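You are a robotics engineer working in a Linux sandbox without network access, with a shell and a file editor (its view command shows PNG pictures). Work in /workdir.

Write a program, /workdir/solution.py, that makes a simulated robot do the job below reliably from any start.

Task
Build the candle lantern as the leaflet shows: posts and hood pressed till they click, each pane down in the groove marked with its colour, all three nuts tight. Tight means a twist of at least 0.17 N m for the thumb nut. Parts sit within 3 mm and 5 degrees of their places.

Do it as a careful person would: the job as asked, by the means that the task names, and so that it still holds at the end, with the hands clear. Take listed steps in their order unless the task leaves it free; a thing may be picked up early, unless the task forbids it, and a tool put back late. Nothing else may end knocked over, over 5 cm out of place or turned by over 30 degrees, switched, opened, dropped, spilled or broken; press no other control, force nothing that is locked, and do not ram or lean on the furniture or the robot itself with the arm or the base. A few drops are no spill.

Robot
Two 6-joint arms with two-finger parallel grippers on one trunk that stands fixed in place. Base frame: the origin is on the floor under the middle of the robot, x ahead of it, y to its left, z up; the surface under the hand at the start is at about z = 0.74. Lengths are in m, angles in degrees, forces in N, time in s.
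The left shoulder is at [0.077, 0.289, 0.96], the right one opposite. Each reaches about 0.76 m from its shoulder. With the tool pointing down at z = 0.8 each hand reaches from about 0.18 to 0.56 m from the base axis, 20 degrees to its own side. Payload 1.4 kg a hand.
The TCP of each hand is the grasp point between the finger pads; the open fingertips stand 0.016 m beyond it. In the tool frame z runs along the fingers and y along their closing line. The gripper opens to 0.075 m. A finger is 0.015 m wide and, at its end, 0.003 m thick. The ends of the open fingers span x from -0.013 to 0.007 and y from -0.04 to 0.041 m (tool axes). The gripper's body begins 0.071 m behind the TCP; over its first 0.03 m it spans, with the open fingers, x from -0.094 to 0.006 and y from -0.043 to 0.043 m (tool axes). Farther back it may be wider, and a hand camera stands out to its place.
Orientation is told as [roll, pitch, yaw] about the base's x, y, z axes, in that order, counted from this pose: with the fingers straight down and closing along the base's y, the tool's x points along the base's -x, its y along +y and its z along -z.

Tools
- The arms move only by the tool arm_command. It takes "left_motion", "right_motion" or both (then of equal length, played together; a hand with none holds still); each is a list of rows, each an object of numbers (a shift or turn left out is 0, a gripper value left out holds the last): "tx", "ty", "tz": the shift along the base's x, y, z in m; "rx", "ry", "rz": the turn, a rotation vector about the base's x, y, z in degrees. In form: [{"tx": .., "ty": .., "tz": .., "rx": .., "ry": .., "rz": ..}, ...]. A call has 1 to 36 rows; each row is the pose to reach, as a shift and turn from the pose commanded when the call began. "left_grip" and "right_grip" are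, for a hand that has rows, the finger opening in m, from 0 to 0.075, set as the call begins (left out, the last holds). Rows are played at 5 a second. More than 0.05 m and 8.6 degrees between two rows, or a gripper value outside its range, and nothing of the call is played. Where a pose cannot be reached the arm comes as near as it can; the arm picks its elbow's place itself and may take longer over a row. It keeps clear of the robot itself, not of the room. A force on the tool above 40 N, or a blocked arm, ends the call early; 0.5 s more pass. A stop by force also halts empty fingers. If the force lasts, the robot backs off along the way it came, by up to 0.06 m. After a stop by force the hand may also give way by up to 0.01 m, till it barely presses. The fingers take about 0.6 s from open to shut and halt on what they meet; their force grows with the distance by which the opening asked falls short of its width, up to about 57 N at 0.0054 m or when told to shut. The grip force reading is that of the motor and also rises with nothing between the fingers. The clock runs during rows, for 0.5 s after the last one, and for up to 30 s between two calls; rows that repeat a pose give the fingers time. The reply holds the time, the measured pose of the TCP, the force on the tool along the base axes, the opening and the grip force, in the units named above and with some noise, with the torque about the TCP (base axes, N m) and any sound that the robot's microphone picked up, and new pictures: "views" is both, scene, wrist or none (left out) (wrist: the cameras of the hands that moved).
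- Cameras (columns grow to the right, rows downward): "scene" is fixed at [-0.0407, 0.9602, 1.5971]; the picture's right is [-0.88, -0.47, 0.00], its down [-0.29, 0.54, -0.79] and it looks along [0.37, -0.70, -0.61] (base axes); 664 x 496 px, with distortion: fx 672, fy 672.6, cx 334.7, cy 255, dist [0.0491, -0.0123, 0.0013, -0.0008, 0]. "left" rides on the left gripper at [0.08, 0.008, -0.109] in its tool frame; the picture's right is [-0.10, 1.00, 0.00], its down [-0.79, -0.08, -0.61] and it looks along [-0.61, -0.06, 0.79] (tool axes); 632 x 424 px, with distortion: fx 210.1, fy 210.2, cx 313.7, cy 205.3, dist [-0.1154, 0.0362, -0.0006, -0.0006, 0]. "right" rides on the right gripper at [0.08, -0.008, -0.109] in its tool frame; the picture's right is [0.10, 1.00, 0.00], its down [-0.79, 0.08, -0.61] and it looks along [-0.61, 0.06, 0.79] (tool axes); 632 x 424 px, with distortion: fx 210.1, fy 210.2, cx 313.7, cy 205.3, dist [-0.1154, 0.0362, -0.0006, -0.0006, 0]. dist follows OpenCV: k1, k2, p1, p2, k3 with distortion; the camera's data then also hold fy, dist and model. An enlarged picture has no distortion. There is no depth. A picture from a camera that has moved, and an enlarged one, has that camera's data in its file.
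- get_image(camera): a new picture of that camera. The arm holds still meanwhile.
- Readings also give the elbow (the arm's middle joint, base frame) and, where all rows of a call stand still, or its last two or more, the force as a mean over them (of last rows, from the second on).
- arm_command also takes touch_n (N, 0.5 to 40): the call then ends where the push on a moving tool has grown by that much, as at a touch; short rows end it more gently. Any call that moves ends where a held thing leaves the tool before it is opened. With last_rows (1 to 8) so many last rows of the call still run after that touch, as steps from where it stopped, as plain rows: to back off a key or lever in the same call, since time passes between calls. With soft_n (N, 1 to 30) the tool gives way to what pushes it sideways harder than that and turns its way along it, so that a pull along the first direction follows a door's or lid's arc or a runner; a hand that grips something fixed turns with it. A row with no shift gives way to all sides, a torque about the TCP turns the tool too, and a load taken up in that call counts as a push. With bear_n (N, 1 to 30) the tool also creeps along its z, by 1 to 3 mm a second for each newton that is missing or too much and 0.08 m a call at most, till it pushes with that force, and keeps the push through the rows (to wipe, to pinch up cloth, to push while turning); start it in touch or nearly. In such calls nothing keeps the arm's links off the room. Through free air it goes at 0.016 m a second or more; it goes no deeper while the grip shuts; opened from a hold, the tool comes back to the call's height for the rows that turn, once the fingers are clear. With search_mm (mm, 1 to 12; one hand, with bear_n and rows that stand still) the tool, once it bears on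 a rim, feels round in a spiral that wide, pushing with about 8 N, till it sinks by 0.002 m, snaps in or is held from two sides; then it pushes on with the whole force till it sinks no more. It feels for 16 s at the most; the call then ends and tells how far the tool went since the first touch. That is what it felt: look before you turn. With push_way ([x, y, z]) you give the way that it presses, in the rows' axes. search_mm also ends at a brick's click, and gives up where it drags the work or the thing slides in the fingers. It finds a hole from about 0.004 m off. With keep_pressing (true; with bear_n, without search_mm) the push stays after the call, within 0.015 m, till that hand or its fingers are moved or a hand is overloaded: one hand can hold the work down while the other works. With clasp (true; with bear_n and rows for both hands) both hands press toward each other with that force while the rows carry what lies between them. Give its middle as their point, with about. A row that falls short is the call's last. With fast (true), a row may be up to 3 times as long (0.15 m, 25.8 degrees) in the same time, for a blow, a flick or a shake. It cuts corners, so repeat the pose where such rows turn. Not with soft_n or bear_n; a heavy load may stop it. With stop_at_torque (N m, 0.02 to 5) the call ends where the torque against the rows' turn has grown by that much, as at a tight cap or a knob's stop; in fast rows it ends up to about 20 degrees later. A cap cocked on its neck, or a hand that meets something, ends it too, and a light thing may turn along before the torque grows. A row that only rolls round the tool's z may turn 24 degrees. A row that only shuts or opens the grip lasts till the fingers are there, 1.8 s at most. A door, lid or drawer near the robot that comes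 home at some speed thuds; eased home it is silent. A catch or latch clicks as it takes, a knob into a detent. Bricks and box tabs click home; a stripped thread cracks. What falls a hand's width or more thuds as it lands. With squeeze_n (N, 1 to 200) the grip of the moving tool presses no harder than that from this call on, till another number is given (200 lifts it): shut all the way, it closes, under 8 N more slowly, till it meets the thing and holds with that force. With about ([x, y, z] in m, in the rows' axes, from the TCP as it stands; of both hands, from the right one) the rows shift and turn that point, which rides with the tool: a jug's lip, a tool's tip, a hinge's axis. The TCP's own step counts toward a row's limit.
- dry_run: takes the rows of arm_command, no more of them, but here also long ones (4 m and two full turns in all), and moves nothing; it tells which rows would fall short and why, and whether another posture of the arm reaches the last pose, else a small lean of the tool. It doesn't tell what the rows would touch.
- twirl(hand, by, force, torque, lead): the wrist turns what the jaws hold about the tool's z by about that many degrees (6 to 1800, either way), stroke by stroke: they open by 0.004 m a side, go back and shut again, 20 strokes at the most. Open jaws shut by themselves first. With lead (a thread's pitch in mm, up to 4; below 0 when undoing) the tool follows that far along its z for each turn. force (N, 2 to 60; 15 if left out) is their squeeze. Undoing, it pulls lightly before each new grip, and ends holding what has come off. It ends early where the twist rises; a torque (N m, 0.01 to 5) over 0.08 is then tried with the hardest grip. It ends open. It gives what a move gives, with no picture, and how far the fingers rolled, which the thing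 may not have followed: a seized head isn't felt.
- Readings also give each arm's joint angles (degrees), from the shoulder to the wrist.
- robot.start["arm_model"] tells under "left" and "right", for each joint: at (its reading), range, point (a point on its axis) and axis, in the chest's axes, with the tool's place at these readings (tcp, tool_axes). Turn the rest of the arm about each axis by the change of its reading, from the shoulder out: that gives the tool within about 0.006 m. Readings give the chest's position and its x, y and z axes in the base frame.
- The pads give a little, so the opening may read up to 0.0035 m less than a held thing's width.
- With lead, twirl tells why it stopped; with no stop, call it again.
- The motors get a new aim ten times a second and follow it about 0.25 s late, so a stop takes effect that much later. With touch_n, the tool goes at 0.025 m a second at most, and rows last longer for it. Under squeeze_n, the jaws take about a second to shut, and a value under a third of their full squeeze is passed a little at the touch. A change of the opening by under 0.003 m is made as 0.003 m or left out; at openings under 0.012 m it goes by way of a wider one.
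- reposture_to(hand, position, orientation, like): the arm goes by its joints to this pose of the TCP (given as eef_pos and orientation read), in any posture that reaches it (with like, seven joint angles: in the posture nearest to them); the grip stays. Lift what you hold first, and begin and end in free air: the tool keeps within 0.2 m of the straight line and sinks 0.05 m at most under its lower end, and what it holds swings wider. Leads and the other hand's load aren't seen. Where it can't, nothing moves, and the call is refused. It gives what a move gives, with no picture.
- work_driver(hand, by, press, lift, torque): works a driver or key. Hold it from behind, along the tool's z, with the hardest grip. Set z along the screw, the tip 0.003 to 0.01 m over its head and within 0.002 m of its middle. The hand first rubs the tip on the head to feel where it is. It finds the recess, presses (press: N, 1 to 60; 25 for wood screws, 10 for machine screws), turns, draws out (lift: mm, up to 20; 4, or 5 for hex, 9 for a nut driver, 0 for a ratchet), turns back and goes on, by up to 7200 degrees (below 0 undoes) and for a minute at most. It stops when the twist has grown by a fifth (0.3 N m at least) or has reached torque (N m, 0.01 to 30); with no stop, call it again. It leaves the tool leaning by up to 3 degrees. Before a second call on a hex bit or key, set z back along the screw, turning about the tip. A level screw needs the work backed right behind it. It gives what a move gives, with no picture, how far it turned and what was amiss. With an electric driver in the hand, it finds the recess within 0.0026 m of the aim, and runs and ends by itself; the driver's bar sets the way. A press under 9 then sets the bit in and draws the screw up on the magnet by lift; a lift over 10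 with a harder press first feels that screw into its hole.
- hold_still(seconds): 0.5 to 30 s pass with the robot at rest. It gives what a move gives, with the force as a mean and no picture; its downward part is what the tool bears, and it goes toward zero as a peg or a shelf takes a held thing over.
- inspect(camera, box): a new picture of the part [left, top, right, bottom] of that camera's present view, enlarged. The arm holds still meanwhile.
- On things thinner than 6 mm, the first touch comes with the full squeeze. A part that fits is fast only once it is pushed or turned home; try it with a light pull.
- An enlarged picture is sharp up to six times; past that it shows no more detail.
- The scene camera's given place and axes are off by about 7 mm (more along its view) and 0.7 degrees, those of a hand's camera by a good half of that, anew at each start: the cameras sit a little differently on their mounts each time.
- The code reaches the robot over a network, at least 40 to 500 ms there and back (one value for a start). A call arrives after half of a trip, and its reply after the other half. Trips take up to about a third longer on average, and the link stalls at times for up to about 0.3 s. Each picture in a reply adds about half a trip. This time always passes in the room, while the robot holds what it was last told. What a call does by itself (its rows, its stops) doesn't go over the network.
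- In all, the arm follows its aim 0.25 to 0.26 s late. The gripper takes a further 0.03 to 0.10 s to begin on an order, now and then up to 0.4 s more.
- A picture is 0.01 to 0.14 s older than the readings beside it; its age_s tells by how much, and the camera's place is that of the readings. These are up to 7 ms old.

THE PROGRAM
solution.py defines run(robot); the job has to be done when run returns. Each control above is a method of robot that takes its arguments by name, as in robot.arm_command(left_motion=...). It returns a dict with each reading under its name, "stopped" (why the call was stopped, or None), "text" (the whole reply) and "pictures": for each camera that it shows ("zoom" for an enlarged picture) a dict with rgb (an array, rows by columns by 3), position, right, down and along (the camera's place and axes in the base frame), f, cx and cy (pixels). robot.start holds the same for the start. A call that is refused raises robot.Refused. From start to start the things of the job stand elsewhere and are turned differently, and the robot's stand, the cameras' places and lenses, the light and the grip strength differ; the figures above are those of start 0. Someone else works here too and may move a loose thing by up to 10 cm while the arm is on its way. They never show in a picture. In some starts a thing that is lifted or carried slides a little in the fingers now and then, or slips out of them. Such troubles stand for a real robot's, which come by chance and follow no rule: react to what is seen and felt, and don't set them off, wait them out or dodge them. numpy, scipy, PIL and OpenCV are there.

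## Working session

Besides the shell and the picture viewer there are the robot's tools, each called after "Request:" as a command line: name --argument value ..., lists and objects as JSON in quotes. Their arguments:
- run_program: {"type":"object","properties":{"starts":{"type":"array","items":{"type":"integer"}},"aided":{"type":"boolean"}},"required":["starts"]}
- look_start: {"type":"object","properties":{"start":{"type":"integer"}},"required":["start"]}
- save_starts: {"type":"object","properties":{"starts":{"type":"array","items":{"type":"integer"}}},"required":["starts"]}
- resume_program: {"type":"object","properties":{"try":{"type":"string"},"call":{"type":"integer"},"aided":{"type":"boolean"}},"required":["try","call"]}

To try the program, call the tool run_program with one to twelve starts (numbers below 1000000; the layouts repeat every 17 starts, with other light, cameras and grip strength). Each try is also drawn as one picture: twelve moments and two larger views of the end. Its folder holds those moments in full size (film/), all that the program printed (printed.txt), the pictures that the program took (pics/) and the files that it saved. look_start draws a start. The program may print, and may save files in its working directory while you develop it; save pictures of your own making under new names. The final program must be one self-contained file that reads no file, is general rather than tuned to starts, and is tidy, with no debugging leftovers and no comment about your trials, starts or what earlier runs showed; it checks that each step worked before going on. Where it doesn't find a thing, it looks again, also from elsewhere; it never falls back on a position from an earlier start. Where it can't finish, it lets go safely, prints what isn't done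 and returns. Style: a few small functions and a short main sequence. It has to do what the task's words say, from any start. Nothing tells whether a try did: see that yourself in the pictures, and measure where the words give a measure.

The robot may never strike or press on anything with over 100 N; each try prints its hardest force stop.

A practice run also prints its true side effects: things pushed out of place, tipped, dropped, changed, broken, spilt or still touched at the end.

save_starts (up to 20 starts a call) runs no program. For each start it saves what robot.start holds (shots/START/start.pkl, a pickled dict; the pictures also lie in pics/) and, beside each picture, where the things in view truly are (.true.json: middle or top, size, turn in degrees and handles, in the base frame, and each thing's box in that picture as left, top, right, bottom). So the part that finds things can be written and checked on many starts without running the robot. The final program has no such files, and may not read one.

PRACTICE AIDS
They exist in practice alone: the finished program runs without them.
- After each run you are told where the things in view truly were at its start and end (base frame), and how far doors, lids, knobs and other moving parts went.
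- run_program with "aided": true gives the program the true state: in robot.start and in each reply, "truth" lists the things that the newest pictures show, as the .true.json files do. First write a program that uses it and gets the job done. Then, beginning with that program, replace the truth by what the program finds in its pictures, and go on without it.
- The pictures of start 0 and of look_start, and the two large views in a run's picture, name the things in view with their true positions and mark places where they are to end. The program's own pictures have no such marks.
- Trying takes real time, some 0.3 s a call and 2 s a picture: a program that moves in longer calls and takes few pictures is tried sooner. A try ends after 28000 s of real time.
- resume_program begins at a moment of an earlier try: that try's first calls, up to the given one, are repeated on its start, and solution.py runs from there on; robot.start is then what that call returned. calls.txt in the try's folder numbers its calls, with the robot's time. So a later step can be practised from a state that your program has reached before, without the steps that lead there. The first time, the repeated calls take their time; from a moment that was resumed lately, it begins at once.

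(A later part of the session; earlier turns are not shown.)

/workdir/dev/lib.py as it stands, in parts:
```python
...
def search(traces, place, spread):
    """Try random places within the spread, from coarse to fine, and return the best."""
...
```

```bash
cd /workdir && sl(){ awk -v a=$2 -v b=$3 '{n=substr($1,3)+0} n>=a&&n<=b' runs/023_start$1/log.txt | sed -E 's/ cpu[0-9]+//; s/np.float64//g; s/ +/ /g' | grep -v "candidates" | cut -c1-${4:-170}; }; sl 216 1090 1109 | grep -v "register"; echo; sl 209 545 571 | grep -v "glide\|register"; echo; sl 213 1180 1186
```

```text
[c1090 2411s] fit#625 measure nut left q=0.80 at [0.4551 0.0818 0.8785] d [0.1 0.6 0.4] [-0.1 0. 0. ]
[c1090 2411s] fit#626 measure nut left q=0.80 at [0.455 0.0817 0.8786] d [0. 0.5 0.5] [-0.5 0.3 0. ]
[c1090 2411s] off [0.4 0.5 0.4] [-0.1 0.1 0. ]
[c1090 2411s] CHECKPOINT 1090 nut
[c1090 2411s] PLAN nut 0.19653996963175083 10
[c1090 2411s] WAY nut 0.19653996963175083 right 10
[c1090 2411s] travel left cost 0.07 rows 21 of 8
[c1091 2418s] glide left miss [ 0.11 0.57 -0.39 -0.25 0.11 -0.15] lead [ 1. -1. 1. -1. -1. -1.] mm [-0.9 -3.2 0.8] w 0.00
[c1091 2418s] travel right cost 0.00 rows 12 of 1
[c1092 2422s] glide right miss [ 0.31 0.04 -0.1 -0.15 -0.19 -0.16] lead [ 1. 1. 1. -1. 1. -1.] mm [-2.1 -2.2 0.1] w 0.00
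[c1093 2422s] fit#627 reach_for nut right q=0.54 at [ 0.401 -0.4418 0.7406] d [-0.5 -0.1 0.6] [-0. -0. 0.]
[c1094 2424s] glide right miss [ 0.15 -0.51 0.66 -0.52 -0.11 -0.1 ] lead [ 0.9 1. 1. -1. -1. -0.9] mm [-0.1 -2.1 -0.7] w 0.00
[c1095 2426s] glide right miss [ 0.01 -0.09 0.17 -0.16 0.02 0.04] lead [ 1. 1. 1. -1. -1. -1.] mm [-0.1 -1.1 0.2] w 0.00
[c1096 2427s] pinched nut 0.0237
[c1097 2428s] travel right cost 0.66 rows 42 of 9
[c1099 2440s] glide right miss [-0.03 0.19 0.73 -0.52 0.03 0.03] lead [ 1. -1. 1. -1. -1. -1.] mm [0.9 0.1 4.5] w 0.27
[c1099 2440s] travel left cost 0.00 rows 19 of 1
[c1100 2445s] glide left miss [ 0.67 0.08 0.09 0.3 -0.47 -1.14] lead [-1. -1. 1. -1. -1. -1.] mm [-0.6 -1.7 -0.6] w 0.00
[c1102 2445s] fit#630 measure nut right+left q=0.46 at [0.3269 0.0803 0.904 ] d [-0.3 -0.2 -0.6] [ 0.2 -0.2 0. ]
[c1102 2445s] fit#631 measure nut right+left q=0.56 at [0.3279 0.0814 0.9033] d [ 0.7 0.8 -1.3] [ 3.3 -3.2 0. ]
[c1102 2445s] off [ 1.2 0.6 18.4] [-0.3 -4.9 -0.6]
[c1102 2445s] MISHAP ('nut', 'right', array([0.328, 0.081, 0.903])) Trouble('out of reach') ['persist', 'install', 'bring', 'insert', 'enter', 'line_up', 'reach', 'move',
[c1104 2450s] glide left miss [-0.09 0.01 -0.23 0.28 -0.01 -0.14] lead [ 1. 1. -1. 1. -1. -1.] mm [ 0.2 0. -0.4] w 0.00
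[c1105 2452s] glide right miss [ 0.05 0.13 -0.18 0.35 -0.04 -0.03] lead [-0.1 -1. 1. -0.4 -0.5 -0. ] mm [0.8 0.7 0.1] w 0.25
[c1106 2452s] fit#632 see_held nut right q=0.57 at [0.3171 0.067 0.9461] d [-0.4 -0.5 1. ] [ 0.8 -0.4 0. ]
[c1106 2452s] travel right cost 0.09 rows 27 of 9
[c1107 2460s] glide right miss [ 0.32 -0.15 0.01 -0.04 -0.26 -0.48] lead [-1. -1. 1. -1. 1. 1.] mm [-1. -1.1 -0.7] w 0.28
[c1107 2460s] travel left cost 0.00 rows 16 of 1
[c1108 2465s] glide left miss [ 0.2 0.26 -0.23 -0.02 -0.06 -0.28] lead [-1. 1. -1. 1. 1. 1.] mm [-1.6 -0.1 1.3] w 0.00
[c1109 2465s] FOUND base 0 0.6577172085339845 None [-0.001 -0. -0.0002]
[c1109 2465s] PLAN nut 12.64361425468401 0
[c1109 2465s] ASIDE nut [] [(0.02, 0), (0.08, 0), (0.03, 0)]
[c1109 2465s] Traceback (most recent call last):

[c545 1188s] fit#342 measure pane right+left q=0.71 at [ 0.4765 -0.0435 0.8687] d [-0. -0.1 0.6] [-0. 0. 0.]
[c545 1188s] fit#343 measure pane right+left q=0.71 at [ 0.4766 -0.0433 0.8698] d [0.1 0.1 1.8] [ 0. -0. 0.1]
[c545 1188s] off [ -1.2 -0.1 120.2] [-0.1 0. 0.1]
[c550 1193s] fit#346 measure pane right+left q=0.70 at [ 0.4777 -0.0424 0.8695] d [-0. 0.1 -1.2] [-0. 0. 0.]
[c550 1193s] fit#347 measure pane right+left q=0.70 at [ 0.4776 -0.0425 0.8754] d [-0.1 -0. 4.7] [-0. 0.1 0.1]
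[c550 1193s] off [ -0.2 1.4 121. ] [ 0.2 -0.2 0. ]
[c553 1196s] fit#350 measure pane right+left q=0.73 at [ 0.4773 -0.0429 0.8657] d [-0.1 -0. -0.8] [-0. 0. 0.]
[c553 1196s] fit#351 measure pane right+left q=0.73 at [ 0.4773 -0.0429 0.8654] d [-0.1 -0.1 -1.1] [-0. 0. 0.]
[c553 1196s] off [ -0.9 1. 117.5] [0.2 0. 0.1]
[c556 1199s] fit#354 measure pane right+left q=0.73 at [ 0.4771 -0.0429 0.8687] d [ 0. -0. 0.7] [-0. 0. 0.]
[c556 1199s] fit#355 measure pane right+left q=0.73 at [ 0.4771 -0.0429 0.8689] d [ 0. -0.1 0.9] [-0.1 0. 0. ]
[c556 1199s] off [ -0.8 0.3 120.2] [ 0.1 -0. 0.1]
[c557 1203s] off [ -1.3 -0.6 108.1] [-0.2 0.1 0.2]
[c560 1207s] fit#358 measure pane right+left q=0.61 at [ 0.4784 -0.0425 0.7638] d [ 0.1 0.1 -0.8] [ 0.1 -0.2 0. ]
[c560 1207s] fit#359 measure pane right+left q=0.62 at [ 0.4787 -0.0427 0.7631] d [ 0.4 -0.1 -1.6] [ 0. -0.4 0.2]
[c560 1207s] off [-0.1 0.9 15.3] [ 0.5 -0.1 -0.1]
[c563 1210s] fit#362 measure pane right+left q=0.61 at [ 0.4776 -0.042 0.7613] d [0.2 0.1 0.9] [ 0.1 -0.2 -0. ]
[c563 1210s] fit#363 measure pane right+left q=0.66 at [ 0.4777 -0.0422 0.7629] d [ 0.3 -0. 2.4] [ 0.1 -0.2 0.2]
[c563 1210s] off [ 0.2 0.6 12.9] [ 0.3 -0.1 -0. ]
[c564 1214s] off [ 1.8 -0.3 1. ] [ 0.1 0. -0.1]
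[c565 1215s] off [ 0.1 0. -1. ] [0. 0. 0.1]
[c566 1217s] pressed 5
[c566 1217s] off [ 1.1 -1.1 -1.8] [-0.1 0. -0. ]
[c571 1221s] fit#366 measure pane right+left q=0.62 at [ 0.4781 -0.0436 0.7474] d [ 0.5 -0. 1. ] [ 0.4 -0. 0.4]
[c571 1221s] fit#367 measure pane right+left q=0.71 at [ 0.4804 -0.0478 0.7369] d [ 2.9 -4.3 -9.4] [-1.6 -1.1 0.1]
[c571 1221s] off [ 5.3 -0.3 -11.4] [-0.2 -2.1 0.1]
[c571 1221s] SEATED pane [ 5.3 -0.3 -11.4] 2.1
[c571 1221s] MISHAP ('pane', None, array([ 0.48 , -0.048, 0.737])) Trouble('the pane does not sit in its place') ['persist', 'install', 'bring', 'insert'] [('left', 0.075

[c1180 2549s] glide left miss [ 0.12 0.05 0.04 0.07 0.07 -0.01] lead [ 0.6 0.6 -1. 1. -1. 1. ] mm [-0.9 -2.1 0.6] w 0.00
[c1181 2550s] glide left miss [-0.07 0. 0.07 0.08 0.07 -0.02] lead [ 1. 1. -0.6 1. -0.3 0.9] mm [ 0.3 -0.9 0.6] w 0.00
[c1182 2552s] pinched nut 0.0242
[c1183 2557s] TEXT ['stopped in row 20 (left hand): the held thing left the tool; the commanded pose is now the measured one']
[c1184 2558s] take over left [ 0.1 -0.1 0.1 -0.1 0.1 -0.1] None
[c1185 2559s] take over right [-0. 0. -0.2 0.1 0. 0. ] None
[c1186 2560s] pinched nut 0.0
[c1186 2560s] MISHAP ('nut', None, array([0.362, 0.074, 0.879])) Trouble('the fingers missed the nut') ['persist', 'install', 'screw_down', 'run_down', 'tighten', 'pinch'
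```

```bash
cd /workdir && sl(){ awk -v a=$2 -v b=$3 '{n=substr($1,3)+0} n>=a&&n<=b' runs/023_start$1/log.txt | sed -E 's/ cpu[0-9]+//; s/np.float64//g; s/ +/ /g' | grep -v "candidates" | cut -c1-${4:-170}; }; sl 216 245 266 | grep -v "register"; echo; sl 209 581 597 | grep find_again; echo; sl 213 1191 1231 | grep find_again;  sl 217 1264 1297 | grep find_again; grep -h "MISHAP.*left the tool\|MISHAP.*slipped" runs/0*/log.txt | sed -E 's/ cpu[0-9]+//' | cut -c1-130
```

```text
[c245 612s] fit#182 measure candle left+right q=0.80 at [0.3924 0.0438 0.7535] d [-1.2 -0.1 1. ] [0.5 0.3 0. ]
[c245 612s] fit#183 measure candle left+right q=0.82 at [0.392 0.0441 0.7536] d [-1.5 0.2 1. ] [0.8 0.7 0. ]
[c245 612s] off [ 0. -0.1 0. ] [0. 0.2 0. ]
[c245 612s] SEATED candle [ 0. -0.1 0. ] 0.2
[c245 612s] CHECKPOINT 245 candle
[c245 612s] PLAN sleeve 0.2093947804944224 18
[c245 612s] WAY sleeve 0.2093947804944224 right 18
[c245 612s] travel left cost 0.18 rows 27 of 7
[c246 622s] glide left miss [-0.05 0.04 0.19 -0.17 -0.05 0.11] lead [ 1. -1. 1. 1. 1. 1.] mm [ 0. -0.5 0.4] w 0.00
[c246 622s] travel right cost 0.06 rows 11 of 1
[c247 625s] glide right miss [-0.12 0.37 -0.44 0.03 0.04 -0.13] lead [-1. 1. -1. 1. -1. -1.] mm [-2.3 1.2 0. ] w 0.00
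[c248 625s] fit#184 reach_for sleeve right q=0.44 at [ 0.3843 -0.2217 0.7565] d [ 0.8 -0. 0.5] [-0.1 0.1 0. ]
[c249 628s] glide right miss [ 0.2 -0.04 0.18 -0.01 -0.06 0.07] lead [-0.8 1. 1. -1. -1. -1. ] mm [ 1.2 -0.7 0.8] w 0.00
[c250 630s] glide right miss [-0.02 0. -0.06 0.27 -0.02 0.08] lead [ 1. 1. 1. -1. -1. -0.3] mm [ 0.9 -0.3 0.1] w 0.00
[c251 631s] pinched sleeve 0.0118
[c253 634s] TEXT ['stopped in row 7 (right hand): the held thing left the tool; the commanded pose is now the measured one']
[c254 635s] take over right [-0.1 -0.1 -0.3 -0.1 0. 0. ] None
[c255 636s] take over left [ 0.1 -0.2 -0.1 0. 0.1 0.1] None
[c255 636s] MISHAP ('sleeve', 'right', array([ 0.386, -0.222, 0.789])) Trouble('stopped in row 7 (right hand): the held thing left the tool; the commanded pose is now the
[c258 640s] glide right miss [ 0.08 0.03 -0.38 0.61 -0.02 -0. ] lead [-0.3 -1. -1. 1. 0.2 0.2] mm [ 0.7 -0.2 -1.6] w 0.00
[c258 640s] travel right cost 0.09 rows 16 of 7
[c259 645s] glide right miss [ 0.06 0.04 0.07 -0.05 0.18 0.18] lead [-1. -1. -1. 1. 1. 1.] mm [ 0.1 -0.1 0.3] w 0.00
[c259 645s] travel left cost 0.00 rows 21 of 1
[c260 651s] glide left miss [-0.24 0.57 -0.36 -0.31 0.25 0.04] lead [-1. 1. -1. 1. -1. 1.] mm [-1.1 3.6 2.6] w 0.00
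[c261 651s] FOUND base 0 0.6631960924142177 None [-0.0011 0.0017 0. ]
[c261 651s] travel left cost 0.00 rows 21 of 1
[c262 657s] glide left miss [-0.03 -0.17 0.3 0.01 0.06 0.08] lead [ 1. -1. 1. -1. 1. -1.] mm [ 1.6 0.2 -0.2] w 0.00
[c262 657s] travel right cost 0.00 rows 16 of 1
[c263 662s] glide right miss [ 0.13 -0.17 0.23 -0.16 -0.12 0.05] lead [ 1. 1. -1. -1. 1. -1.] mm [ 0.5 -1.3 0.2] w 0.00
[c264 662s] FOUND post rack 0 0.5837209165570207 None [-0.0001 -0.0002 0. ]
[c264 662s] travel right cost 0.00 rows 4 of 1
[c265 666s] glide right miss [-0.11 0.12 0.01 0.19 0.07 0.15] lead [-1. -1. 1. -1. -0.7 -1. ] mm [0.5 1.7 0.6] w 0.00
[c266 666s] fit#196 find_again sleeve right q=0.41 at [ 0.3887 -0.02 0.7605] d [-4.7 8.5 4.5] [-1.3 -0.2 0. ]
[c266 666s] fit#197 find_again sleeve right q=0.61 at [0.4584 0.0824 0.7563] d [ 3.9 -1.8 0.3] [-0.1 -0.1 -0. ]
[c266 666s] fit#198 find_again sleeve right q=0.00 at [0.3263 0.0808 0.756 ] d [0. 0. 0.] [0. 0. 0.]
[c266 666s] fit#199 find_again sleeve right q=0.62 at [ 0.3838 -0.2216 0.7564] d [0.4 0.2 0.4] [-0.1 0. 0. ]
[c266 666s] FOUND sleeve 0 0.6196466601969194 post rack [-0.0021 -0.0001 -0.0323]
[c266 666s] PLAN sleeve 0.4141045126825271 18
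[c266 666s] WAY sleeve 0.4141045126825271 right 18
[c266 666s] travel right cost 0.01 rows 7 of 1

[c584 1255s] fit#375 find_again pane right q=0.60 at [ 0.4774 -0.0432 0.7481] d [-0.5 -1.8 -0.4] [ 0.4 -0.2 0.8]
[c584 1255s] fit#376 find_again pane right q=0.63 at [0.5005 0.0119 0.7446] d [-4.1 -4.9 -3.9] [ 0.9 -0.9 -0.4]
[c584 1255s] fit#377 find_again pane right q=0.59 at [ 0.4088 -0.0473 0.7477] d [-5.2 -0. -0.8] [ 0.5 -0.6 -0. ]
[c584 1255s] fit#378 find_again pane right q=0.51 at [0.4602 0.0644 0.746 ] d [-7.4 -4.7 -2.5] [ 1.7 -0.6 0. ]
[c584 1255s] fit#379 find_again pane right q=0.65 at [ 0.3755 -0.0006 0.7458] d [-1.5 -5.6 -2.7] [ 1. -0.6 0.1]
[c584 1255s] fit#380 find_again pane right q=0.51 at [0.3996 0.0579 0.7449] d [-4.2 -5.3 -3.6] [1.5 0.3 1.5]
[c584 1255s] fit#381 find_again pane right q=0.00 at [ 0.4804 -0.0478 0.7369] d [0. 0. 0.] [0. 0. 0.]
[c584 1255s] fit#382 find_again pane right q=0.17 at [0.5031 0.1888 0.746 ] d [ 0.6 -0. 0. ] [0.2 0.4 0.1]
[c597 1287s] fit#397 find_again pane left q=0.70 at [ 0.4779 -0.044 0.7499] d [ 1.4 -0.7 1.4] [ 0.4 0.3 -2.5]
[c597 1287s] fit#398 find_again pane left q=0.57 at [0.5029 0.0214 0.7451] d [-0.5 6.5 -3.4] [-0.1 -1.4 1. ]
[c597 1287s] fit#399 find_again pane left q=0.48 at [ 0.4122 -0.0431 0.7453] d [-0.5 6. -3.2] [-1.4 -0.1 -0.1]
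[c597 1287s] fit#400 find_again pane left q=0.62 at [0.4652 0.0706 0.748 ] d [-1.3 3.3 -0.5] [-1. -0.4 0.2]
[c597 1287s] fit#401 find_again pane left q=0.00 at [0.3758 0.0033 0.7485] d [0. 0. 0.] [0. 0. 0.]
[c597 1287s] fit#402 find_again pane left q=0.55 at [0.4059 0.0684 0.7494] d [3.2 7. 0.9] [ 0.3 -1.3 0.4]
[c597 1287s] fit#403 find_again pane left q=0.28 at [0.5013 0.1894 0.747 ] d [-1.2 0.6 1. ] [0.1 0.4 0.9]

[c1193 2573s] fit#588 find_again nut left q=0.64 at [0.3591 0.0746 0.8828] d [-2.7 1.2 -1.5] [ 0.3 0.3 -0. ]
[c1193 2573s] fit#589 find_again nut left q=0.64 at [0.3612 0.073 0.8786] d [-0.7 -0.5 0.6] [0.4 0.2 0. ]
[c1202 2601s] fit#594 find_again nut left+scene+scene+scene q=0.57 at [0.3619 0.0737 0.879 ] d [ 0. 0.2 -5.3] [ 0.6 -0.2 0. ]
[c1202 2601s] fit#595 find_again nut left+scene+scene+scene q=0.58 at [0.3624 0.073 0.878 ] d [ 0.5 -0.4 0. ] [-0.5 -0.2 -0. ]
[c1214 2634s] fit#614 find_again nut left+scene+scene+scene+left+right+left+right q=0.57 at [0.3619 0.0737 0.879 ] d [ 0. 0.2 -5.3] [ 0.6 -0.2 0. ]
[c1214 2634s] fit#615 find_again nut left+scene+scene+scene+left+right+left+right q=0.58 at [0.3624 0.073 0.878 ] d [ 0.5 -0.4 0. ] [-0.5 -0.2 -0. ]
[c1231 2704s] fit#636 find_again nut left+scene+scene+scene+left+right+left+right+left+right+left+right q=0.57 at [0.3621 0.0733 0.8783] d [ 0.3 -0.1 -6. ] [-0.6 -0.1 -0.
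[c1231 2704s] fit#637 find_again nut left+scene+scene+scene+left+right+left+right+left+right+left+right q=0.57 at [0.3622 0.0733 0.878 ] d [ 0.3 -0.2 0. ] [-0. -0.1 0. ]
[c1266 2704s] fit#620 find_again hood left q=0.47 at [0.4399 0.0801 0.9213] d [1.3 1. 1.6] [ 0. -0.2 -0. ]
[c1266 2704s] fit#621 find_again hood left q=0.47 at [0.4397 0.0802 0.9215] d [-0.3 0.6 0.3] [ 0.1 -0.2 -0. ]
[c1276 2756s] fit#668 find_again hood left q=0.59 at [0.4395 0.0797 0.9213] d [1. 0.2 1.6] [-0. -0. 0.]
[c1276 2756s] fit#669 find_again hood left q=0.34 at [0.4772 0.1316 0.7403] d [-1.9 -9.9 0.3] [ 0.3 -0.1 -0. ]
[c1285 2782s] fit#692 find_again hood left+scene+scene+scene q=0.63 at [0.4396 0.0796 0.9211] d [1.1 0.1 1.4] [-0. 0.1 0. ]
[c1285 2782s] fit#693 find_again hood left+scene+scene+scene q=0.34 at [0.4772 0.1316 0.7403] d [-1.9 -9.9 0.3] [ 0.3 -0.1 -0. ]
[c1297 2816s] fit#729 find_again hood left+scene+scene+scene+left+right+left+right q=0.62 at [0.4396 0.0796 0.9211] d [1.1 0.1 1.4] [-0. 0.2 0. ]
[c1297 2816s] fit#730 find_again hood left+scene+scene+scene+left+right+left+right q=0.35 at [0.4823 0.1333 0.7414] d [ 3.1 -8.3 1.4] [-0. 0.4 -0. ]
[c414 849s] MISHAP ('frame', 'left', array([0.601, 0.276, 0.854])) Trouble('stopped in row 5 (left hand): the held thing left the 
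[c140 286s] MISHAP ('base', 'left', array([0.434, 0.022, 0.796])) Trouble('stopped in row 8 (left hand): the held thing left the t
[c498 1069s] MISHAP ('post', 'right', array([ 0.579, -0.1  ,  1.   ])) Trouble('the post has slipped') ['persist', 'recover', 'see
[c501 1073s] MISHAP ('post', 'right', array([ 0.555, -0.11 ,  1.051])) Trouble('the post has slipped') ['persist', 'recover', 'see
[c185 351s] MISHAP ('cup', 'right', array([ 0.39 , -0.398,  0.771])) Trouble('stopped in row 6 (right hand): the held thing left t
[c727 1200s] MISHAP ('pane', 'left', array([0.283, 0.492, 0.864])) Trouble('the pane has slipped') ['persist', 'recover', 'see_hel
[c730 1202s] MISHAP ('pane', 'left', array([0.283, 0.492, 0.863])) Trouble('the pane has slipped') ['persist', 'recover', 'see_hel
[c1028 1840s] MISHAP ('nut', None, array([0.465, 0.097, 0.878])) Trouble('stopped in row 20 (left hand): the held thing left the t
[c1054 1905s] MISHAP ('nut', None, array([0.465, 0.098, 0.879])) Trouble('stopped in row 19 (left hand): the held thing left the t
[c1070 1934s] MISHAP ('nut', None, array([0.466, 0.099, 0.879])) Trouble('stopped in row 22 (left hand): the held thing left the t
[c1086 1964s] MISHAP ('nut', None, array([0.466, 0.098, 0.879])) Trouble('stopped in row 17 (left hand): the held thing left the t
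[c1102 1993s] MISHAP ('nut', None, array([0.466, 0.099, 0.879])) Trouble('stopped in row 21 (left hand): the held thing left the t
[c932 1676s] MISHAP ('nut', 'left', array([0.567, 0.213, 0.924])) Trouble('stopped in row 12 (left hand): the held thing left the 
[c718 1253s] MISHAP ('roof', 'right', array([ 0.676, -0.16 ,  0.839])) Trouble('stopped in row 7 (right hand): the held thing left
[c151 358s] MISHAP ('cup', 'right', array([ 0.484, -0.379,  0.856])) Trouble('stopped in row 8 (right hand): the held thing left t
[c114 283s] MISHAP ('nut', 'right', array([ 0.421, -0.045,  0.856])) Trouble('stopped in row 10 (right hand): the held thing left 
[c255 636s] MISHAP ('sleeve', 'right', array([ 0.386, -0.222,  0.789])) Trouble('stopped in row 7 (right hand): the held thing lef
[c757 1481s] MISHAP ('nut', 'left', array([ 0.386, -0.078,  0.839])) Trouble('stopped in row 7 (left hand): the held thing left th
[c782 1542s] MISHAP ('nut', 'left', array([ 0.387, -0.079,  0.847])) Trouble('stopped in row 7 (left hand): the held thing left th
```

```bash
cd /workdir && python3 - <<'E'
import re,glob
for d in sorted(glob.glob('runs/02[03]_start*')):
    out=[];cur=None
    for l in open(d+'/log.txt'):
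        g=re.search(r'WAY (post|hood) (\S+) (\w+) (\S+)',l)
        if g: cur=[g[1][0]+g[3][0]+g[4],None,0];out.append(cur);last=None
        elif 'WAY' in l or 'STROKE' in l: cur=None
        if cur:
            if 'heard' in l and 'snap' in l: cur[1]='S'
            g=re.match(r'\[c(\d+).*pressed (\d+)',l)
            if g:
                if g[1]!=last: cur[2]=g[2]
                last=g[1]
    print(d[5:],' '.join(f'{a}:{c}{b or "-"}' for a,b,c in out))
E
grep -v "glide\|travel" runs/023_start215/log.txt | awk '{n=substr($1,3)+0} n<=36' | grep "base" | sed -E 's/ cpu[0-9]+//; s/ +/ /g' | sort -t= -k2 -r | head -12 | cut -c1-150
```

```text
020_start12 pr18:15S pr10:18S pr26:15S hr26:18S
020_start14 pl26:18S pr10:18S pr34:15S hr26:21S
020_start15 pr26:18S pr10:18S pr26:15S hr26:18S
020_start16 pr18:18S pr26:18S pr10:15S hr26:21S
020_start17 pl18:18S pr10:18S pr26:18S hr26:21S
020_start18 pr18:15S pr10:18S pr26:15S hr18:18S
020_start20 pl26:18S pr10:18S pr34:15S hr34:18- hl10:21S
020_start27 pl26:18S pr10:18S pl34:18S hr34:18S
020_start4 pr26:18S pr10:18S pr26:18S
020_start5 pr18:18S pr10:15S pr26:15S hr34:18- hl26:21S
020_start7 pr26:18S pr10:18S pr26:18S hr26:21S
020_start8 pr18:18S pr10:18S pr26:18S hr26:21S
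023_start204 pr18:18S pr10:18S pr26:18S hr18:18S
023_start205 pr18:18S pr10:18S pr26:18S hr18:21S
023_start206 pr26:18S pr10:18S pr26:18S hr34:18S
023_start208 pr26:15S pr10:18S pr26:15S hr26:21S
023_start209 pr26:18S pr10:18S pr26:18S hr26:21S
023_start210 pr26:18S pr10:18S pr26:18S hr26:21S
023_start211 pr26:18S pr10:18S pr26:15S hr26:21S
023_start213 pr26:15S pr10:15S pr26:15S hr26:21S
023_start215 pr18:15S pr26:18S pr10:18S hr18:21S
023_start216 pr18:18S pr10:18S pr26:18S
023_start217 pl26:18S pr10:18S pr34:18S hr34:18- hl10:21S
023_start220 pr18:18S pr26:18S pr10:18S hr18:21S
[c24 74s] fit#56 candidates base left q=0.72 at [0.5124 0.0267 0.7281] d [ 0.4 -5.3 -11.9] [-0.7 2.4 0.5]
[c34 104s] fit#80 candidates base left q=0.69 at [0.5151 0.0242 0.7326] d [ 3.1 -7.8 -7.4] [-0.9 2.1 0.9]
[c9 22s] fit#18 candidates base left q=0.69 at [0.515 0.0237 0.7327] d [ 3. -8.3 -7.3] [-0.9 2. 0.9]
[c18 50s] fit#46 candidates base left q=0.67 at [0.5123 0.0306 0.7261] d [ 8.3 -9.4 -13.9] [-0.7 2.1 0.9]
[c11 31s] fit#31 candidates base right q=0.60 at [0.5388 0.0368 0.7449] d [-5.2 -3.2 4.9] [ 2.1 1.4 10.5]
[c21 62s] fit#51 candidates base right q=0.59 at [0.5242 0.0344 0.7323] d [-3.8 2.4 -7.7] [ 1.2 2.5 -2. ]
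[c34 104s] fit#83 candidates base left q=0.44 at [0.6168 0.2725 0.7206] d [ 0.8 0.5 -19.4] [-0.9 2.2 -0.4]
[c9 22s] fit#20 candidates base left q=0.44 at [0.6166 0.2718 0.7213] d [ 8.6 -8.2 -18.7] [-0.9 2.1 -0.6]
[c27 86s] fit#57 candidates base right q=0.40 at [0.5237 0.0425 0.7403] d [-4.3 2.5 0.3] [ 1.7 2.3 -0.7]
[c27 86s] fit#58 candidates base right q=0.27 at [0.6235 0.2745 0.7455] d [ 7.5 10.5 5.5] [-0.1 -1.6 3.7]
[c18 50s] fit#50 candidates base left q=0.25 at [0.771 0.0303 0.7375] d [-5. -9.7 -2.5] [ -0.6 0.4 -17.4]
[c18 50s] fit#49 candidates base left q=0.25 at [ 0.4627 -0.1659 0.7395] d [-9.3 -5.9 -0.5] [-0.3 0.1 -4.8]
```

```bash
cd /workdir && grep "candidates" runs/023_start215/log.txt | awk '{n=substr($1,3)+0} n<=7||(n>=29&&n<=36)' | sed -E 's/ cpu[0-9]+//; s/ +/ /g' | grep -E "q=0\.[3-9]" | cut -c1-150; for s in runs/02[03]_start*; do echo -n "$s "; grep candidates $s/log.txt | awk '{n=substr($1,3)+0} n<=7' | python3 -c "
import sys,re,collections
d=collections.defaultdict(list)
for l in sys.stdin:
    g=re.search(r'candidates ([a-z ]+) scene\S* q=([\d.]+)',l)
    if g: d[g[1]].append(float(g[2]))
print({k:sorted(v)[::-1][:2] for k,v in d.items()})"; done
```

```text
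[c7 12s] fit#11 candidates post rack scene+scene+scene q=0.42 at [ 0.4619 -0.0917 0.739 ] d [ 21.9 -11.7 -1. ] [-0.1 -0.2 -4.4]
[c7 12s] fit#12 candidates post rack scene+scene+scene q=0.36 at [ 0.461 -0.0933 0.7382] d [ 21. -13.3 -1.8] [-0.1 -0.2 -5.5]
[c32 94s] fit#71 candidates post rack scene+scene+scene q=0.40 at [ 0.4626 -0.0906 0.7395] d [ 22.6 -10.6 -0.5] [-0.1 -0.2 -5.1]
[c34 104s] fit#80 candidates base left q=0.69 at [0.5151 0.0242 0.7326] d [ 3.1 -7.8 -7.4] [-0.9 2.1 0.9]
[c34 104s] fit#83 candidates base left q=0.44 at [0.6168 0.2725 0.7206] d [ 0.8 0.5 -19.4] [-0.9 2.2 -0.4]
[c34 104s] fit#84 candidates roof left q=0.36 at [0.5104 0.0324 0.7374] d [ 6.4 0.4 -2.6] [-2.2 -0. -0.1]
[c34 104s] fit#85 candidates roof left q=0.49 at [0.6118 0.2722 0.7267] d [ -4.2 0.2 -13.3] [0.7 2.7 0. ]
[c34 104s] fit#87 candidates frame left q=0.45 at [0.5136 0.0271 0.7393] d [ 1.6 3.1 -0.7] [-0.4 2.1 7.1]
[c34 104s] fit#88 candidates frame left q=0.77 at [0.617 0.2724 0.7243] d [ 9. 0.4 -15.7] [-1.3 2.1 -6.6]
[c34 104s] fit#99 candidates pane rack left q=0.58 at [0.3931 0.2685 0.7331] d [ 1.1 -3.5 -6.9] [-0.2 1.6 2.3]
[c34 104s] fit#100 candidates pane rack left q=0.52 at [0.3903 0.3054 0.7328] d [-1.7 1.4 -7.2] [0.2 2.3 2.3]
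[c34 104s] fit#102 candidates pane rack left q=0.52 at [0.3931 0.2334 0.7338] d [ 1.1 -6.6 -6.2] [0.2 2.2 2.3]
[c34 104s] fit#103 candidates pane rack left q=0.41 at [0.3964 0.1961 0.734 ] d [-3.6 -3.9 -6. ] [-0.7 1.3 -9.8]
[c36 115s] fit#104 candidates roof right q=0.70 at [ 0.562 -0.1889 0.734 ] d [ 2. 3.1 -6. ] [ 1.8 1.6 -1.5]
[c36 115s] fit#105 candidates post rack right q=0.48 at [ 0.4273 -0.2226 0.7368] d [-4.7 1.4 -3.2] [ 2. 1.6 -0.5]
[c36 115s] fit#106 candidates post rack right q=0.51 at [ 0.4272 -0.2227 0.737 ] d [-4.8 1.3 -3. ] [ 1.9 1.7 -0.5]
[c36 115s] fit#107 candidates post rack right q=0.44 at [ 0.4276 -0.1869 0.7381] d [ 3.6 5.1 -1.9] [ 1.8 1.6 -0.5]
[c36 115s] fit#108 candidates post rack right q=0.44 at [ 0.4275 -0.187 0.7387] d [ 3.5 5. -1.3] [ 1.8 1.6 -0.6]
[c36 115s] fit#109 candidates post rack right q=0.38 at [ 0.4269 -0.2588 0.7357] d [ 2.9 5.2 -4.3] [ 1.9 1.6 -0.5]
[c36 115s] fit#110 candidates post rack right q=0.40 at [ 0.4268 -0.2589 0.736 ] d [ 2.8 5.1 -4. ] [ 1.8 1.7 -0.5]
[c36 115s] fit#111 candidates post rack right q=0.39 at [ 0.4278 -0.1512 0.7399] d [-4.2 0.8 -0.1] [ 1.8 1.6 -0.6]
[c36 115s] fit#112 candidates post rack right q=0.41 at [ 0.4279 -0.1512 0.7394] d [-4.1 0.8 -0.6] [ 1.7 1.7 -0.6]
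[c36 115s] fit#113 candidates post rack right q=0.43 at [ 0.4275 -0.1871 0.7383] d [-12.5 -11.1 -1.7] [ 1.6 1.8 -0.6]
[c36 115s] fit#114 candidates post rack right q=0.44 at [ 0.4276 -0.187 0.738 ] d [-12.4 -11. -2. ] [ 1.7 1.7 -0.5]
runs/020_start12 {'base': [0.7, 0.44], 'roof': [0.74, 0.51], 'frame': [0.76, 0.48], 'post rack': [0.38, 0.3], 'pane rack': [0.74, 0.6]}
runs/020_start14 {'base': [0.66], 'roof': [0.74, 0.55], 'frame': [0.74, 0.48], 'post rack': [0.49, 0.39], 'pane rack': [0.71, 0.71]}
runs/020_start15 {'base': [0.69, 0.45], 'roof': [0.68, 0.58], 'frame': [0.75, 0.46], 'post rack': [0.51, 0.5], 'pane rack': [0.72, 0.71]}
runs/020_start16 {'base': [0.68, 0.42], 'roof': [0.78, 0.47], 'frame': [0.73, 0.48], 'post rack': [0.27, 0.22], 'pane rack': [0.75, 0.59]}
runs/020_start17 {'base': [0.69, 0.42], 'roof': [0.79, 0.48], 'frame': [0.77, 0.47], 'post rack': [0.38, 0.36], 'pane rack': [0.67, 0.67]}
runs/020_start18 {'base': [0.68, 0.43], 'roof': [0.72], 'frame': [0.68, 0.51], 'post rack': [0.58, 0.5], 'pane rack': [0.63, 0.53]}
runs/020_start20 {'base': [0.72, 0.46], 'roof': [0.49, 0.44], 'frame': [0.73, 0.46], 'post rack': [0.7, 0.7], 'pane rack': [0.71, 0.62]}
runs/020_start27 {'base': [0.56, 0.41], 'roof': [0.68], 'frame': [0.69, 0.47], 'post rack': [0.63, 0.56], 'pane rack': [0.66, 0.49]}
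runs/020_start4 {'base': [0.71, 0.45], 'roof': [0.78, 0.41], 'frame': [0.78, 0.47], 'post rack': [0.72, 0.59], 'pane rack': [0.78, 0.59]}
runs/020_start5 {'base': [0.72, 0.42], 'roof': [0.79, 0.47], 'frame': [0.76, 0.48], 'post rack': [0.66, 0.6], 'pane rack': [0.69, 0.55]}
runs/020_start7 {'base': [0.71, 0.4], 'roof': [0.75, 0.49], 'frame': [0.76, 0.5], 'post rack': [0.35, 0.34], 'pane rack': [0.73, 0.59]}
runs/020_start8 {'base': [0.65, 0.44], 'roof': [0.65, 0.36], 'frame': [0.73, 0.44], 'post rack': [0.64, 0.64], 'pane rack': [0.55, 0.3]}
runs/023_start204 {'base': [0.71, 0.42], 'roof': [0.78, 0.51], 'frame': [0.75, 0.49], 'post rack': [0.5, 0.49], 'pane rack': [0.73, 0.73]}
runs/023_start205 {'base': [0.56, 0.38], 'roof': [0.46, 0.46], 'frame': [0.73, 0.47], 'post rack': [0.37, 0.37], 'pane rack': [0.64, 0.64]}
runs/023_start206 {'base': [0.55, 0.46], 'roof': [0.66, 0.31], 'frame': [0.72, 0.46], 'post rack': [0.7, 0.7], 'pane rack': [0.7, 0.33]}
runs/023_start208 {'base': [0.72, 0.43], 'roof': [0.6], 'frame': [0.72, 0.53], 'post rack': [0.59, 0.56], 'pane rack': [0.65, 0.55]}
runs/023_start209 {'base': [0.71, 0.41], 'roof': [0.71, 0.5], 'frame': [0.75, 0.49], 'post rack': [0.47, 0.46], 'pane rack': [0.68, 0.54]}
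runs/023_start210 {'base': [0.67, 0.39], 'roof': [0.68, 0.46], 'frame': [0.72, 0.45], 'post rack': [0.59, 0.59], 'pane rack': [0.52, 0.45]}
runs/023_start211 {'base': [0.59, 0.43], 'roof': [0.72], 'frame': [0.71, 0.49], 'post rack': [0.61, 0.61], 'pane rack': [0.54, 0.45]}
runs/023_start213 {'base': [0.6, 0.4], 'roof': [0.45, 0.23], 'frame': [0.74, 0.2], 'post rack': [0.79, 0.79], 'pane rack': [0.49, 0.45]}
runs/023_start215 {'base': [0.14, 0.11], 'roof': [0.0], 'frame': [0.24, 0.1], 'post rack': [0.42, 0.36], 'pane rack': [0.25, 0.15]}
runs/023_start216 {'base': [0.6, 0.25], 'roof': [0.46, 0.41], 'frame': [0.74, 0.47], 'post rack': [0.8, 0.8], 'pane rack': [0.52, 0.43]}
runs/023_start217 {'base': [0.7, 0.45], 'roof': [0.72, 0.45], 'frame': [0.76, 0.47], 'post rack': [0.72, 0.69], 'pane rack': [0.74, 0.71]}
runs/023_start220 {'base': [0.26, 0.2], 'roof': [0.79, 0.6], 'frame': [0.24, 0.19], 'post rack': [0.79, 0.79], 'pane rack': [0.6, 0.57]}
```

```bash
cd /workdir && python3 - <<'E'
import cv2,glob,numpy as np
ims=[]
for s in (215,220):
    fs=sorted(glob.glob(f'/workdir/runs/023_start{s}/pics/*.png'),key=lambda f:int(f.split('/')[-1].split('_')[0]))
    print(fs[:7])
    z=[f for f in fs if 'zoom' in f][:3]
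    ims.append(np.hstack([cv2.resize(cv2.imread(f),(420,314)) for f in z]))
cv2.imwrite('/workdir/tmp/a.png',np.vstack(ims))
E
grep -v candidates runs/023_start215/log.txt | sed -n 1,200p | grep "note_scene\|settle\|^\[c[0-9]* [0-9]*s cpu[0-9]*\] [a-z ]* \[" | cut -c1-150 | head -30;  grep "note_scene" runs/023_start220/log.txt | cut -c1-150
```

```text
['/workdir/runs/023_start215/pics/000_scene.png', '/workdir/runs/023_start215/pics/000_left.png', '/workdir/runs/023_start215/pics/000_right.png', '/workdir/runs/023_start215/pics/006_zoom.png', '/workdir/runs/023_start215/pics/007_zoom.png', '/workdir/runs/023_start215/pics/009_zoom.png', '/workdir/runs/023_start215/pics/012_zoom.png']
['/workdir/runs/023_start220/pics/000_scene.png', '/workdir/runs/023_start220/pics/000_left.png', '/workdir/runs/023_start220/pics/000_right.png', '/workdir/runs/023_start220/pics/006_zoom.png', '/workdir/runs/023_start220/pics/007_zoom.png', '/workdir/runs/023_start220/pics/008_zoom.png', '/workdir/runs/023_start220/pics/012_zoom.png']
[c1 1s cpu1]     take over left [-0.1 -0.1 -0.  -0.1  0.1 -0. ] None
[c2 2s cpu1]     take over right [ 0.1 -0.1 -0.1 -0.  -0.  -0.1] None
[c3 7s cpu1]     glide left miss [-0.09 -0.12  0.29 -0.14  0.16  0.25] lead [ 1. -1.  1. -1. -1. -1.] mm [0.6 0.3 0.6] w 0.00
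[c4 12s cpu1]     glide right miss [-0.22  0.09 -0.2   0.12  0.59  0.16] lead [-1. -1.  1.  1. -1.  1.] mm [-0.1  0.2 -0.5] w 0.00
[c8 22s cpu6]     glide left miss [ 0.06  0.24 -0.69  0.61  0.11  0.04] lead [-1.   1.  -1.  -1.   0.9  1. ] mm [-0.  -0.2 -1.3] w 0.00
[c10 31s cpu11]     glide right miss [ 0.06 -0.16  0.11  0.51 -0.39  0.04] lead [ 1.  1. -1. -1.  1. -1.] mm [ 2.6 -0.2 -0.3] w 0.00
[c12 36s cpu13]     glide left miss [ 0.05  0.09  0.25 -0.18 -0.23 -0.31] lead [ 1. -1.  1. -1.  1.  1.] mm [ 0.3 -1.3  1.7] w 0.00
[c14 40s cpu14]     glide right miss [ 0.08  0.18 -0.32 -0.01 -0.09 -0.12] lead [-1.  -1.   1.  -1.  -1.   0.3] mm [-1.4  0.4 -0.9] w 0.00
[c16 46s cpu15]     glide right miss [-0.2  -0.31  0.42 -0.14  0.29  0.14] lead [-1. -1.  1.  1. -1.  1.] mm [ 1.7 -0.3  0.4] w 0.00
[c17 50s cpu15]     glide left miss [-0.19 -0.19  0.31 -0.05  0.38  0.43] lead [-1.  1. -1.  1. -1. -1.] mm [1.6 0.7 0.4] w 0.00
[c19 57s cpu17]     glide left miss [-0.13 -0.15  0.15 -0.29 -0.5   0.09] lead [ 1. -1.  1.  1.  1. -1.] mm [-1.7  1.2 -0. ] w 0.00
[c20 62s cpu17]     glide right miss [ 0.33 -0.08  0.46 -0.2  -0.71 -0.07] lead [ 1.  1. -1. -1.  1. -1.] mm [ 1.2 -0.6  1.8] w 0.00
[c22 69s cpu19]     glide right miss [-0.11  0.08 -0.05  0.17  0.34 -0.05] lead [-1. -1.  1.  1. -1.  1.] mm [ 0.5 -0.3 -0. ] w 0.00
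[c23 74s cpu19]     glide left miss [ 0.13 -0.61  1.59 -0.71  0.24 -0.26] lead [-1.  1. -1. -1. -1.  1.] mm [ 2.3 -2.8  3.3] w 0.00
[c25 81s cpu20]     glide left miss [-0.28 -0.23  0.09 -0.16 -0.36  0.45] lead [ 1. -1.  1.  1.  1. -1.] mm [-2.2  2.4 -0.6] w 0.00
[c26 86s cpu20]     glide right miss [-0.25 -0.22  0.25 -0.05 -0.09  0.36] lead [ 1.  1. -1. -1.  1. -1.] mm [-0.2  2.7 -0.1] w 0.00
[c28 89s cpu21]     glide right miss [ 0.13 -0.07 -0.15  0.08 -0.06 -0.08] lead [-0.2  1.  -1.   1.  -1.   0.1] mm [ 0.5 -1.2 -1. ] w 0.00
[c29 94s cpu21]     glide right miss [-0.4   0.17 -0.35  0.15  0.3   0.24] lead [-1. -1.  1.  1. -1.  1.] mm [ 0.7  1.8 -0.9] w 0.00
[c33 104s cpu27]     glide left miss [-0.14  0.49 -0.84  0.21  0.51  0.04] lead [-1.  1. -1. -1. -1.  1.] mm [-2.5  0.5 -0.4] w 0.00
[c35 115s cpu33]     glide right miss [-0.1   0.25 -0.19 -0.09 -0.15  0.29] lead [ 1.  1. -1. -1.  1. -1.] mm [-1.4  1.1  0.9] w 0.00
[c37 115s cpu36]   fit#115 note_scene base scene q=0.66 at [0.5223 0.0402 0.7369] d [ 7.2 16.  -3.1] [-0.   0.6 -0.7]
[c38 115s cpu36]   fit#116 note_scene frame scene q=0.68 at [0.6353 0.2873 0.7399] d [18.4 14.8 -0.1] [-0.1  0.1 -0.7]
[c39 115s cpu37]   fit#117 note_scene roof scene q=0.64 at [ 0.56   -0.1854  0.741 ] d [-2.   3.4  1. ] [0.  0.  1.8]
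[c40 115s cpu37]   fit#118 note_scene post rack scene q=0.65 at [ 0.4274 -0.2221  0.7406] d [0.2 0.6 0.6] [0.  0.  1.7]
[c41 125s cpu37]     glide left miss [ 0.1   0.74 -1.28  0.67  0.15 -0.31] lead [-1.  1. -1. -1.  1. -1.] mm [-1.9 -0.4  0.3] w 0.00
[c44 130s cpu37]     glide left miss [ 0.14 -0.   -0.11  0.22 -0.41 -0.16] lead [ 1. -1.  1. -1. -1. -1.] mm [-0.1 -1.3 -1. ] w 0.00
[c47 136s cpu38]     glide left miss [-0.01 -0.15  0.52 -0.3  -0.08 -0.06] lead [-1.  1. -1.  1. -1. -1.] mm [0.7 1.  1.3] w 0.00
[c49 142s cpu38]     glide left miss [ 0.18 -0.37  0.07 -0.24  0.2   0.03] lead [ 1. -1.  1. -1.  1.  1.] mm [-0.9 -4.  -3.5] w 0.00
[c51 148s cpu39]     glide left miss [-0.34  0.06 -0.1   0.11  0.18  0.5 ] lead [-1. -1.  1.  1.  1.  1.] mm [ 2.3  2.3 -0.4] w 0.00
[c53 152s cpu39]     glide left miss [ 0.18 -0.04  0.27 -0.11 -0.43 -0.26] lead [ 1. -1.  1. -1. -1. -1.] mm [-0.1 -1.8  1.5] w 0.00
[c10 31s cpu18]   fit#36 note_scene post rack scene q=0.79 at [ 0.3942 -0.2412  0.7561] d [-1.3  1.3 16.1] [ 0.2 -0.5  0.1]
[c11 31s cpu19]   fit#37 note_scene roof scene q=0.73 at [ 0.5285 -0.151   0.7375] d [-19.2   7.2  -2.5] [ 0.1 -0.  -0.3]
[c12 31s cpu19]   fit#38 note_scene frame scene q=0.74 at [0.6459 0.2974 0.7379] d [ 1.5 -5.8 -2.1] [ 0.  -0.1 -3.3]
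[c13 31s cpu19]   fit#39 note_scene base scene q=0.52 at [0.5322 0.0676 0.7387] d [-10.2   2.2  -1.3] [-0.   0.3 -3.8]
```

View /workdir/tmp/a.png

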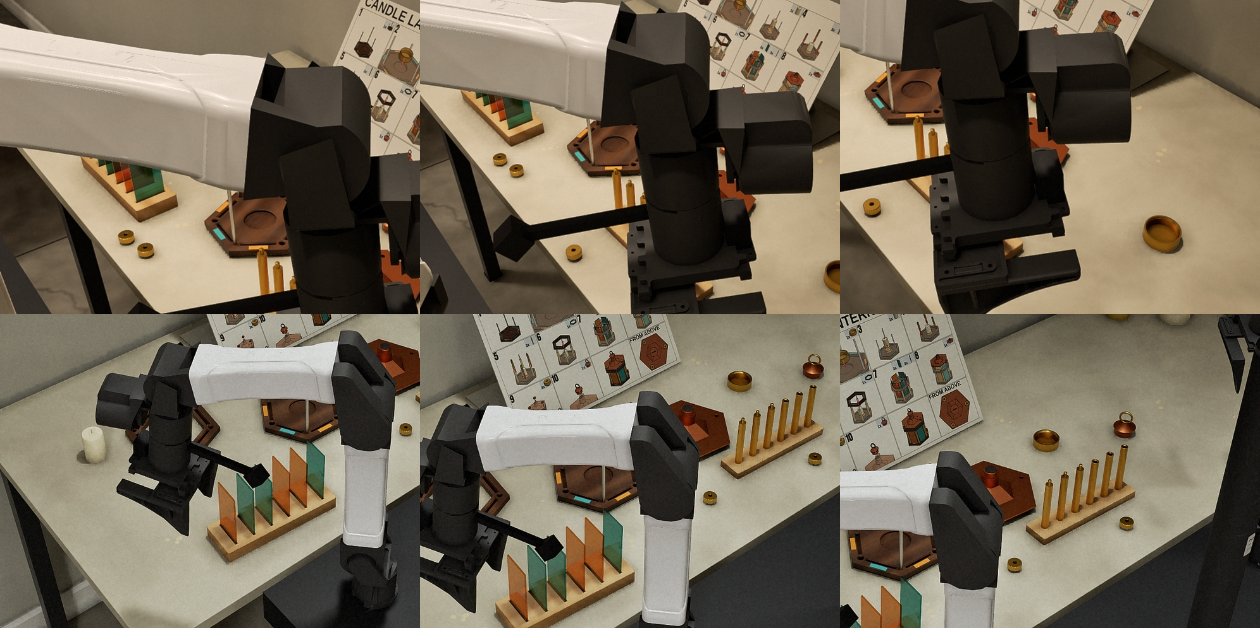

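```bash
cd /workdir && cat dev/mock.py; cat dev/replay.py
```

```text
"""ideal kinematics and sight: finds crashes and dead ends in the logic"""
import sys,glob,time
from world import *
import lib
def mock(c,k):
    c.arms[0].partner,c.arms[1].partner=c.arms[::-1]
    stats=dict(rows=0,calls=0,looks=0)
    def command(s,rows,**o):
        stats['rows']+=len(rows);stats['calls']+=1
        s.angles=s.aim;g=o.get(s.name+'_grip')
        if g is not None: s.opening=g if g else (c.cur.kind.grip.width-.001 if s.shut else 0)
        s.reply={s.name+'_ft_torque':[0,0,.5 if o.get('x') or c.hard else .05],s.name+'_wrist_force':0}
        if 'squeeze_n' in o: c.hard=o['squeeze_n']==200 and g==0
    def push(s,point,forces): pass
    Arm.aiming=lambda s,a,lead=0:a;Arm.command=command;Arm.push=push;Arm.learn=lambda s,l:None;Arm.take_over=lambda s,r:None
    lib.press=lambda a,*_:setattr(a,'clicks',a.clicks+1);lib.caught=lambda t:True
    Arm.bear_along=lambda s,p,f:s.glide(p)
    class V:
        def __init__(s,cam): s.camera=cam;s.posture=cam.posture();s.blur=np.zeros((6,6));s.place=cam.placed(s.posture)[0]
    def look(s,cam,p,m): stats['looks']+=1;return V(cam)
    Cell.look=look
    def cfit(s,t,v,sp):
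        if t.kind is not BASE or not t.children: c.cur=t
        return Fit(t.place,np.eye(6),1)
    Cell.fit=cfit
    lib.find_again=lambda cell,t,nooks=():t.put(upright(t.place))
    lib.mishap=lambda cell,t=None:print('   MISHAP',t and t.kind.name,[f.name for f in traceback.extract_tb(sys.exc_info()[2])][-3:])
    def marks(cell,b): cell.marks={a:i%2==0 for i,a in enumerate(SIDES)}
    def panes(cell,r):
        for p,o in zip(r.children,np.random.default_rng(k).permutation(6)): p.orange=o<3
    lib.read_marks,lib.read_panes=marks,panes
    c.hard=False
    return stats
if __name__=='__main__':
  for k in map(int,sys.argv[1:]):
    g=sorted(glob.glob(f'/workdir/runs/0*_start{k}/ck*.cell'));g=[x for x in g if x.split('/')[3]>='019']
    c=load_cell(g[0]) if g else world(k)
    if not g:
        for kind,n in ((NUT,3),(HOOD,1)):
            while len(c.all(kind))<n:
                t=Thing(kind,standing((.5,.0)));t.put(list(itertools.islice(free_spots(c,t),8))[-1]);c.things.append(t)
    st=mock(c,k);t0=time.time();notes=[]
    lib.say=lambda *a:notes.append(a) if a[0] in('WAY','ASIDE','RAKE','PASS','STROKE') else None
    try:
        set_up_base(c)
        for kind in SEATS:
            build(c,kind)
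        withdraw(c)
    except Trouble as e: print('   FAILED',e)
    print(k,st,'%.0fs'%(time.time()-t0),' '.join(f'{a[1]}:{a[2]:.1f}/{a[4]}' if a[0]=='WAY' else f'{a[0]}{a[3]}' if a[0]=='STROKE' else a[0] for a in notes if a[0]!='WAY' or a[2]>1.5),flush=True)
"""replay(run): run that run's own solution against its tape; hooks may be set on the namespace"""
import pickle,cv2,os,sys,numpy as np
class Replay:
    class Refused(Exception): pass
    def __init__(s,d):
        s.f=open(f'/workdir/runs/{d}/tape.pkl','rb');s.start=s.next()[2]
    def next(s):
        n,k,r=pickle.load(s.f)
        for p in r.get('pictures',{}).values(): p['rgb']=cv2.imdecode(p['rgb'],1)
        return n,k,r
    def __getattr__(s,name):
        if name.startswith('__'): raise AttributeError(name)
        def call(**k):
            n,kk,r=s.next();assert n==name,(n,name);return r
        return call
def replay(d,hook=None):
    os.makedirs('/workdir/tmp/rp',exist_ok=True);os.chdir('/workdir/tmp/rp')
    import types;m=types.ModuleType('sol');sys.modules['sol']=m
    exec(compile(open(f'/workdir/runs/{d}/solution.py').read(),'sol','exec'),m.__dict__)
    m.Tap.dump=lambda s,x:None
    if hook: hook(m)
    m.run(Replay(d));return m
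class Stop(BaseException): pass
def module(d):
    os.makedirs('/workdir/tmp/rp',exist_ok=True);os.chdir('/workdir/tmp/rp')
    import types;m=types.ModuleType('sol');sys.modules['sol']=m
    exec(compile(open(f'/workdir/runs/{d}/solution.py' if d else '/workdir/dev/lib.py').read(),'sol','exec'),m.__dict__)
    m.Tap.dump=lambda s,x:None
    return m
def at(d,name,m=None):
    "module and cell at a checkpoint ('ck0434' or 'mh0448'), with the tape going on from there"
    m=m or module(d);r=Replay(d);n=int(name[2:])
    for _ in range(n): pickle.load(r.f)
    m.Dev.n=n
    return m,m.load_cell(f'/workdir/runs/{d}/{name}.cell',m.Tap(r))
def calls(d,a=0,b=10**9):
    f=open(f'/workdir/runs/{d}/tape.pkl','rb');n=0
    try:
        while n<=b:
            x=pickle.load(f)
            if n>=a: yield (n,*x)
            n+=1
    except EOFError: pass
def zoom(r):
    p=dict(r['pictures']['zoom']);p['rgb']=cv2.imdecode(p['rgb'],1);return p
```

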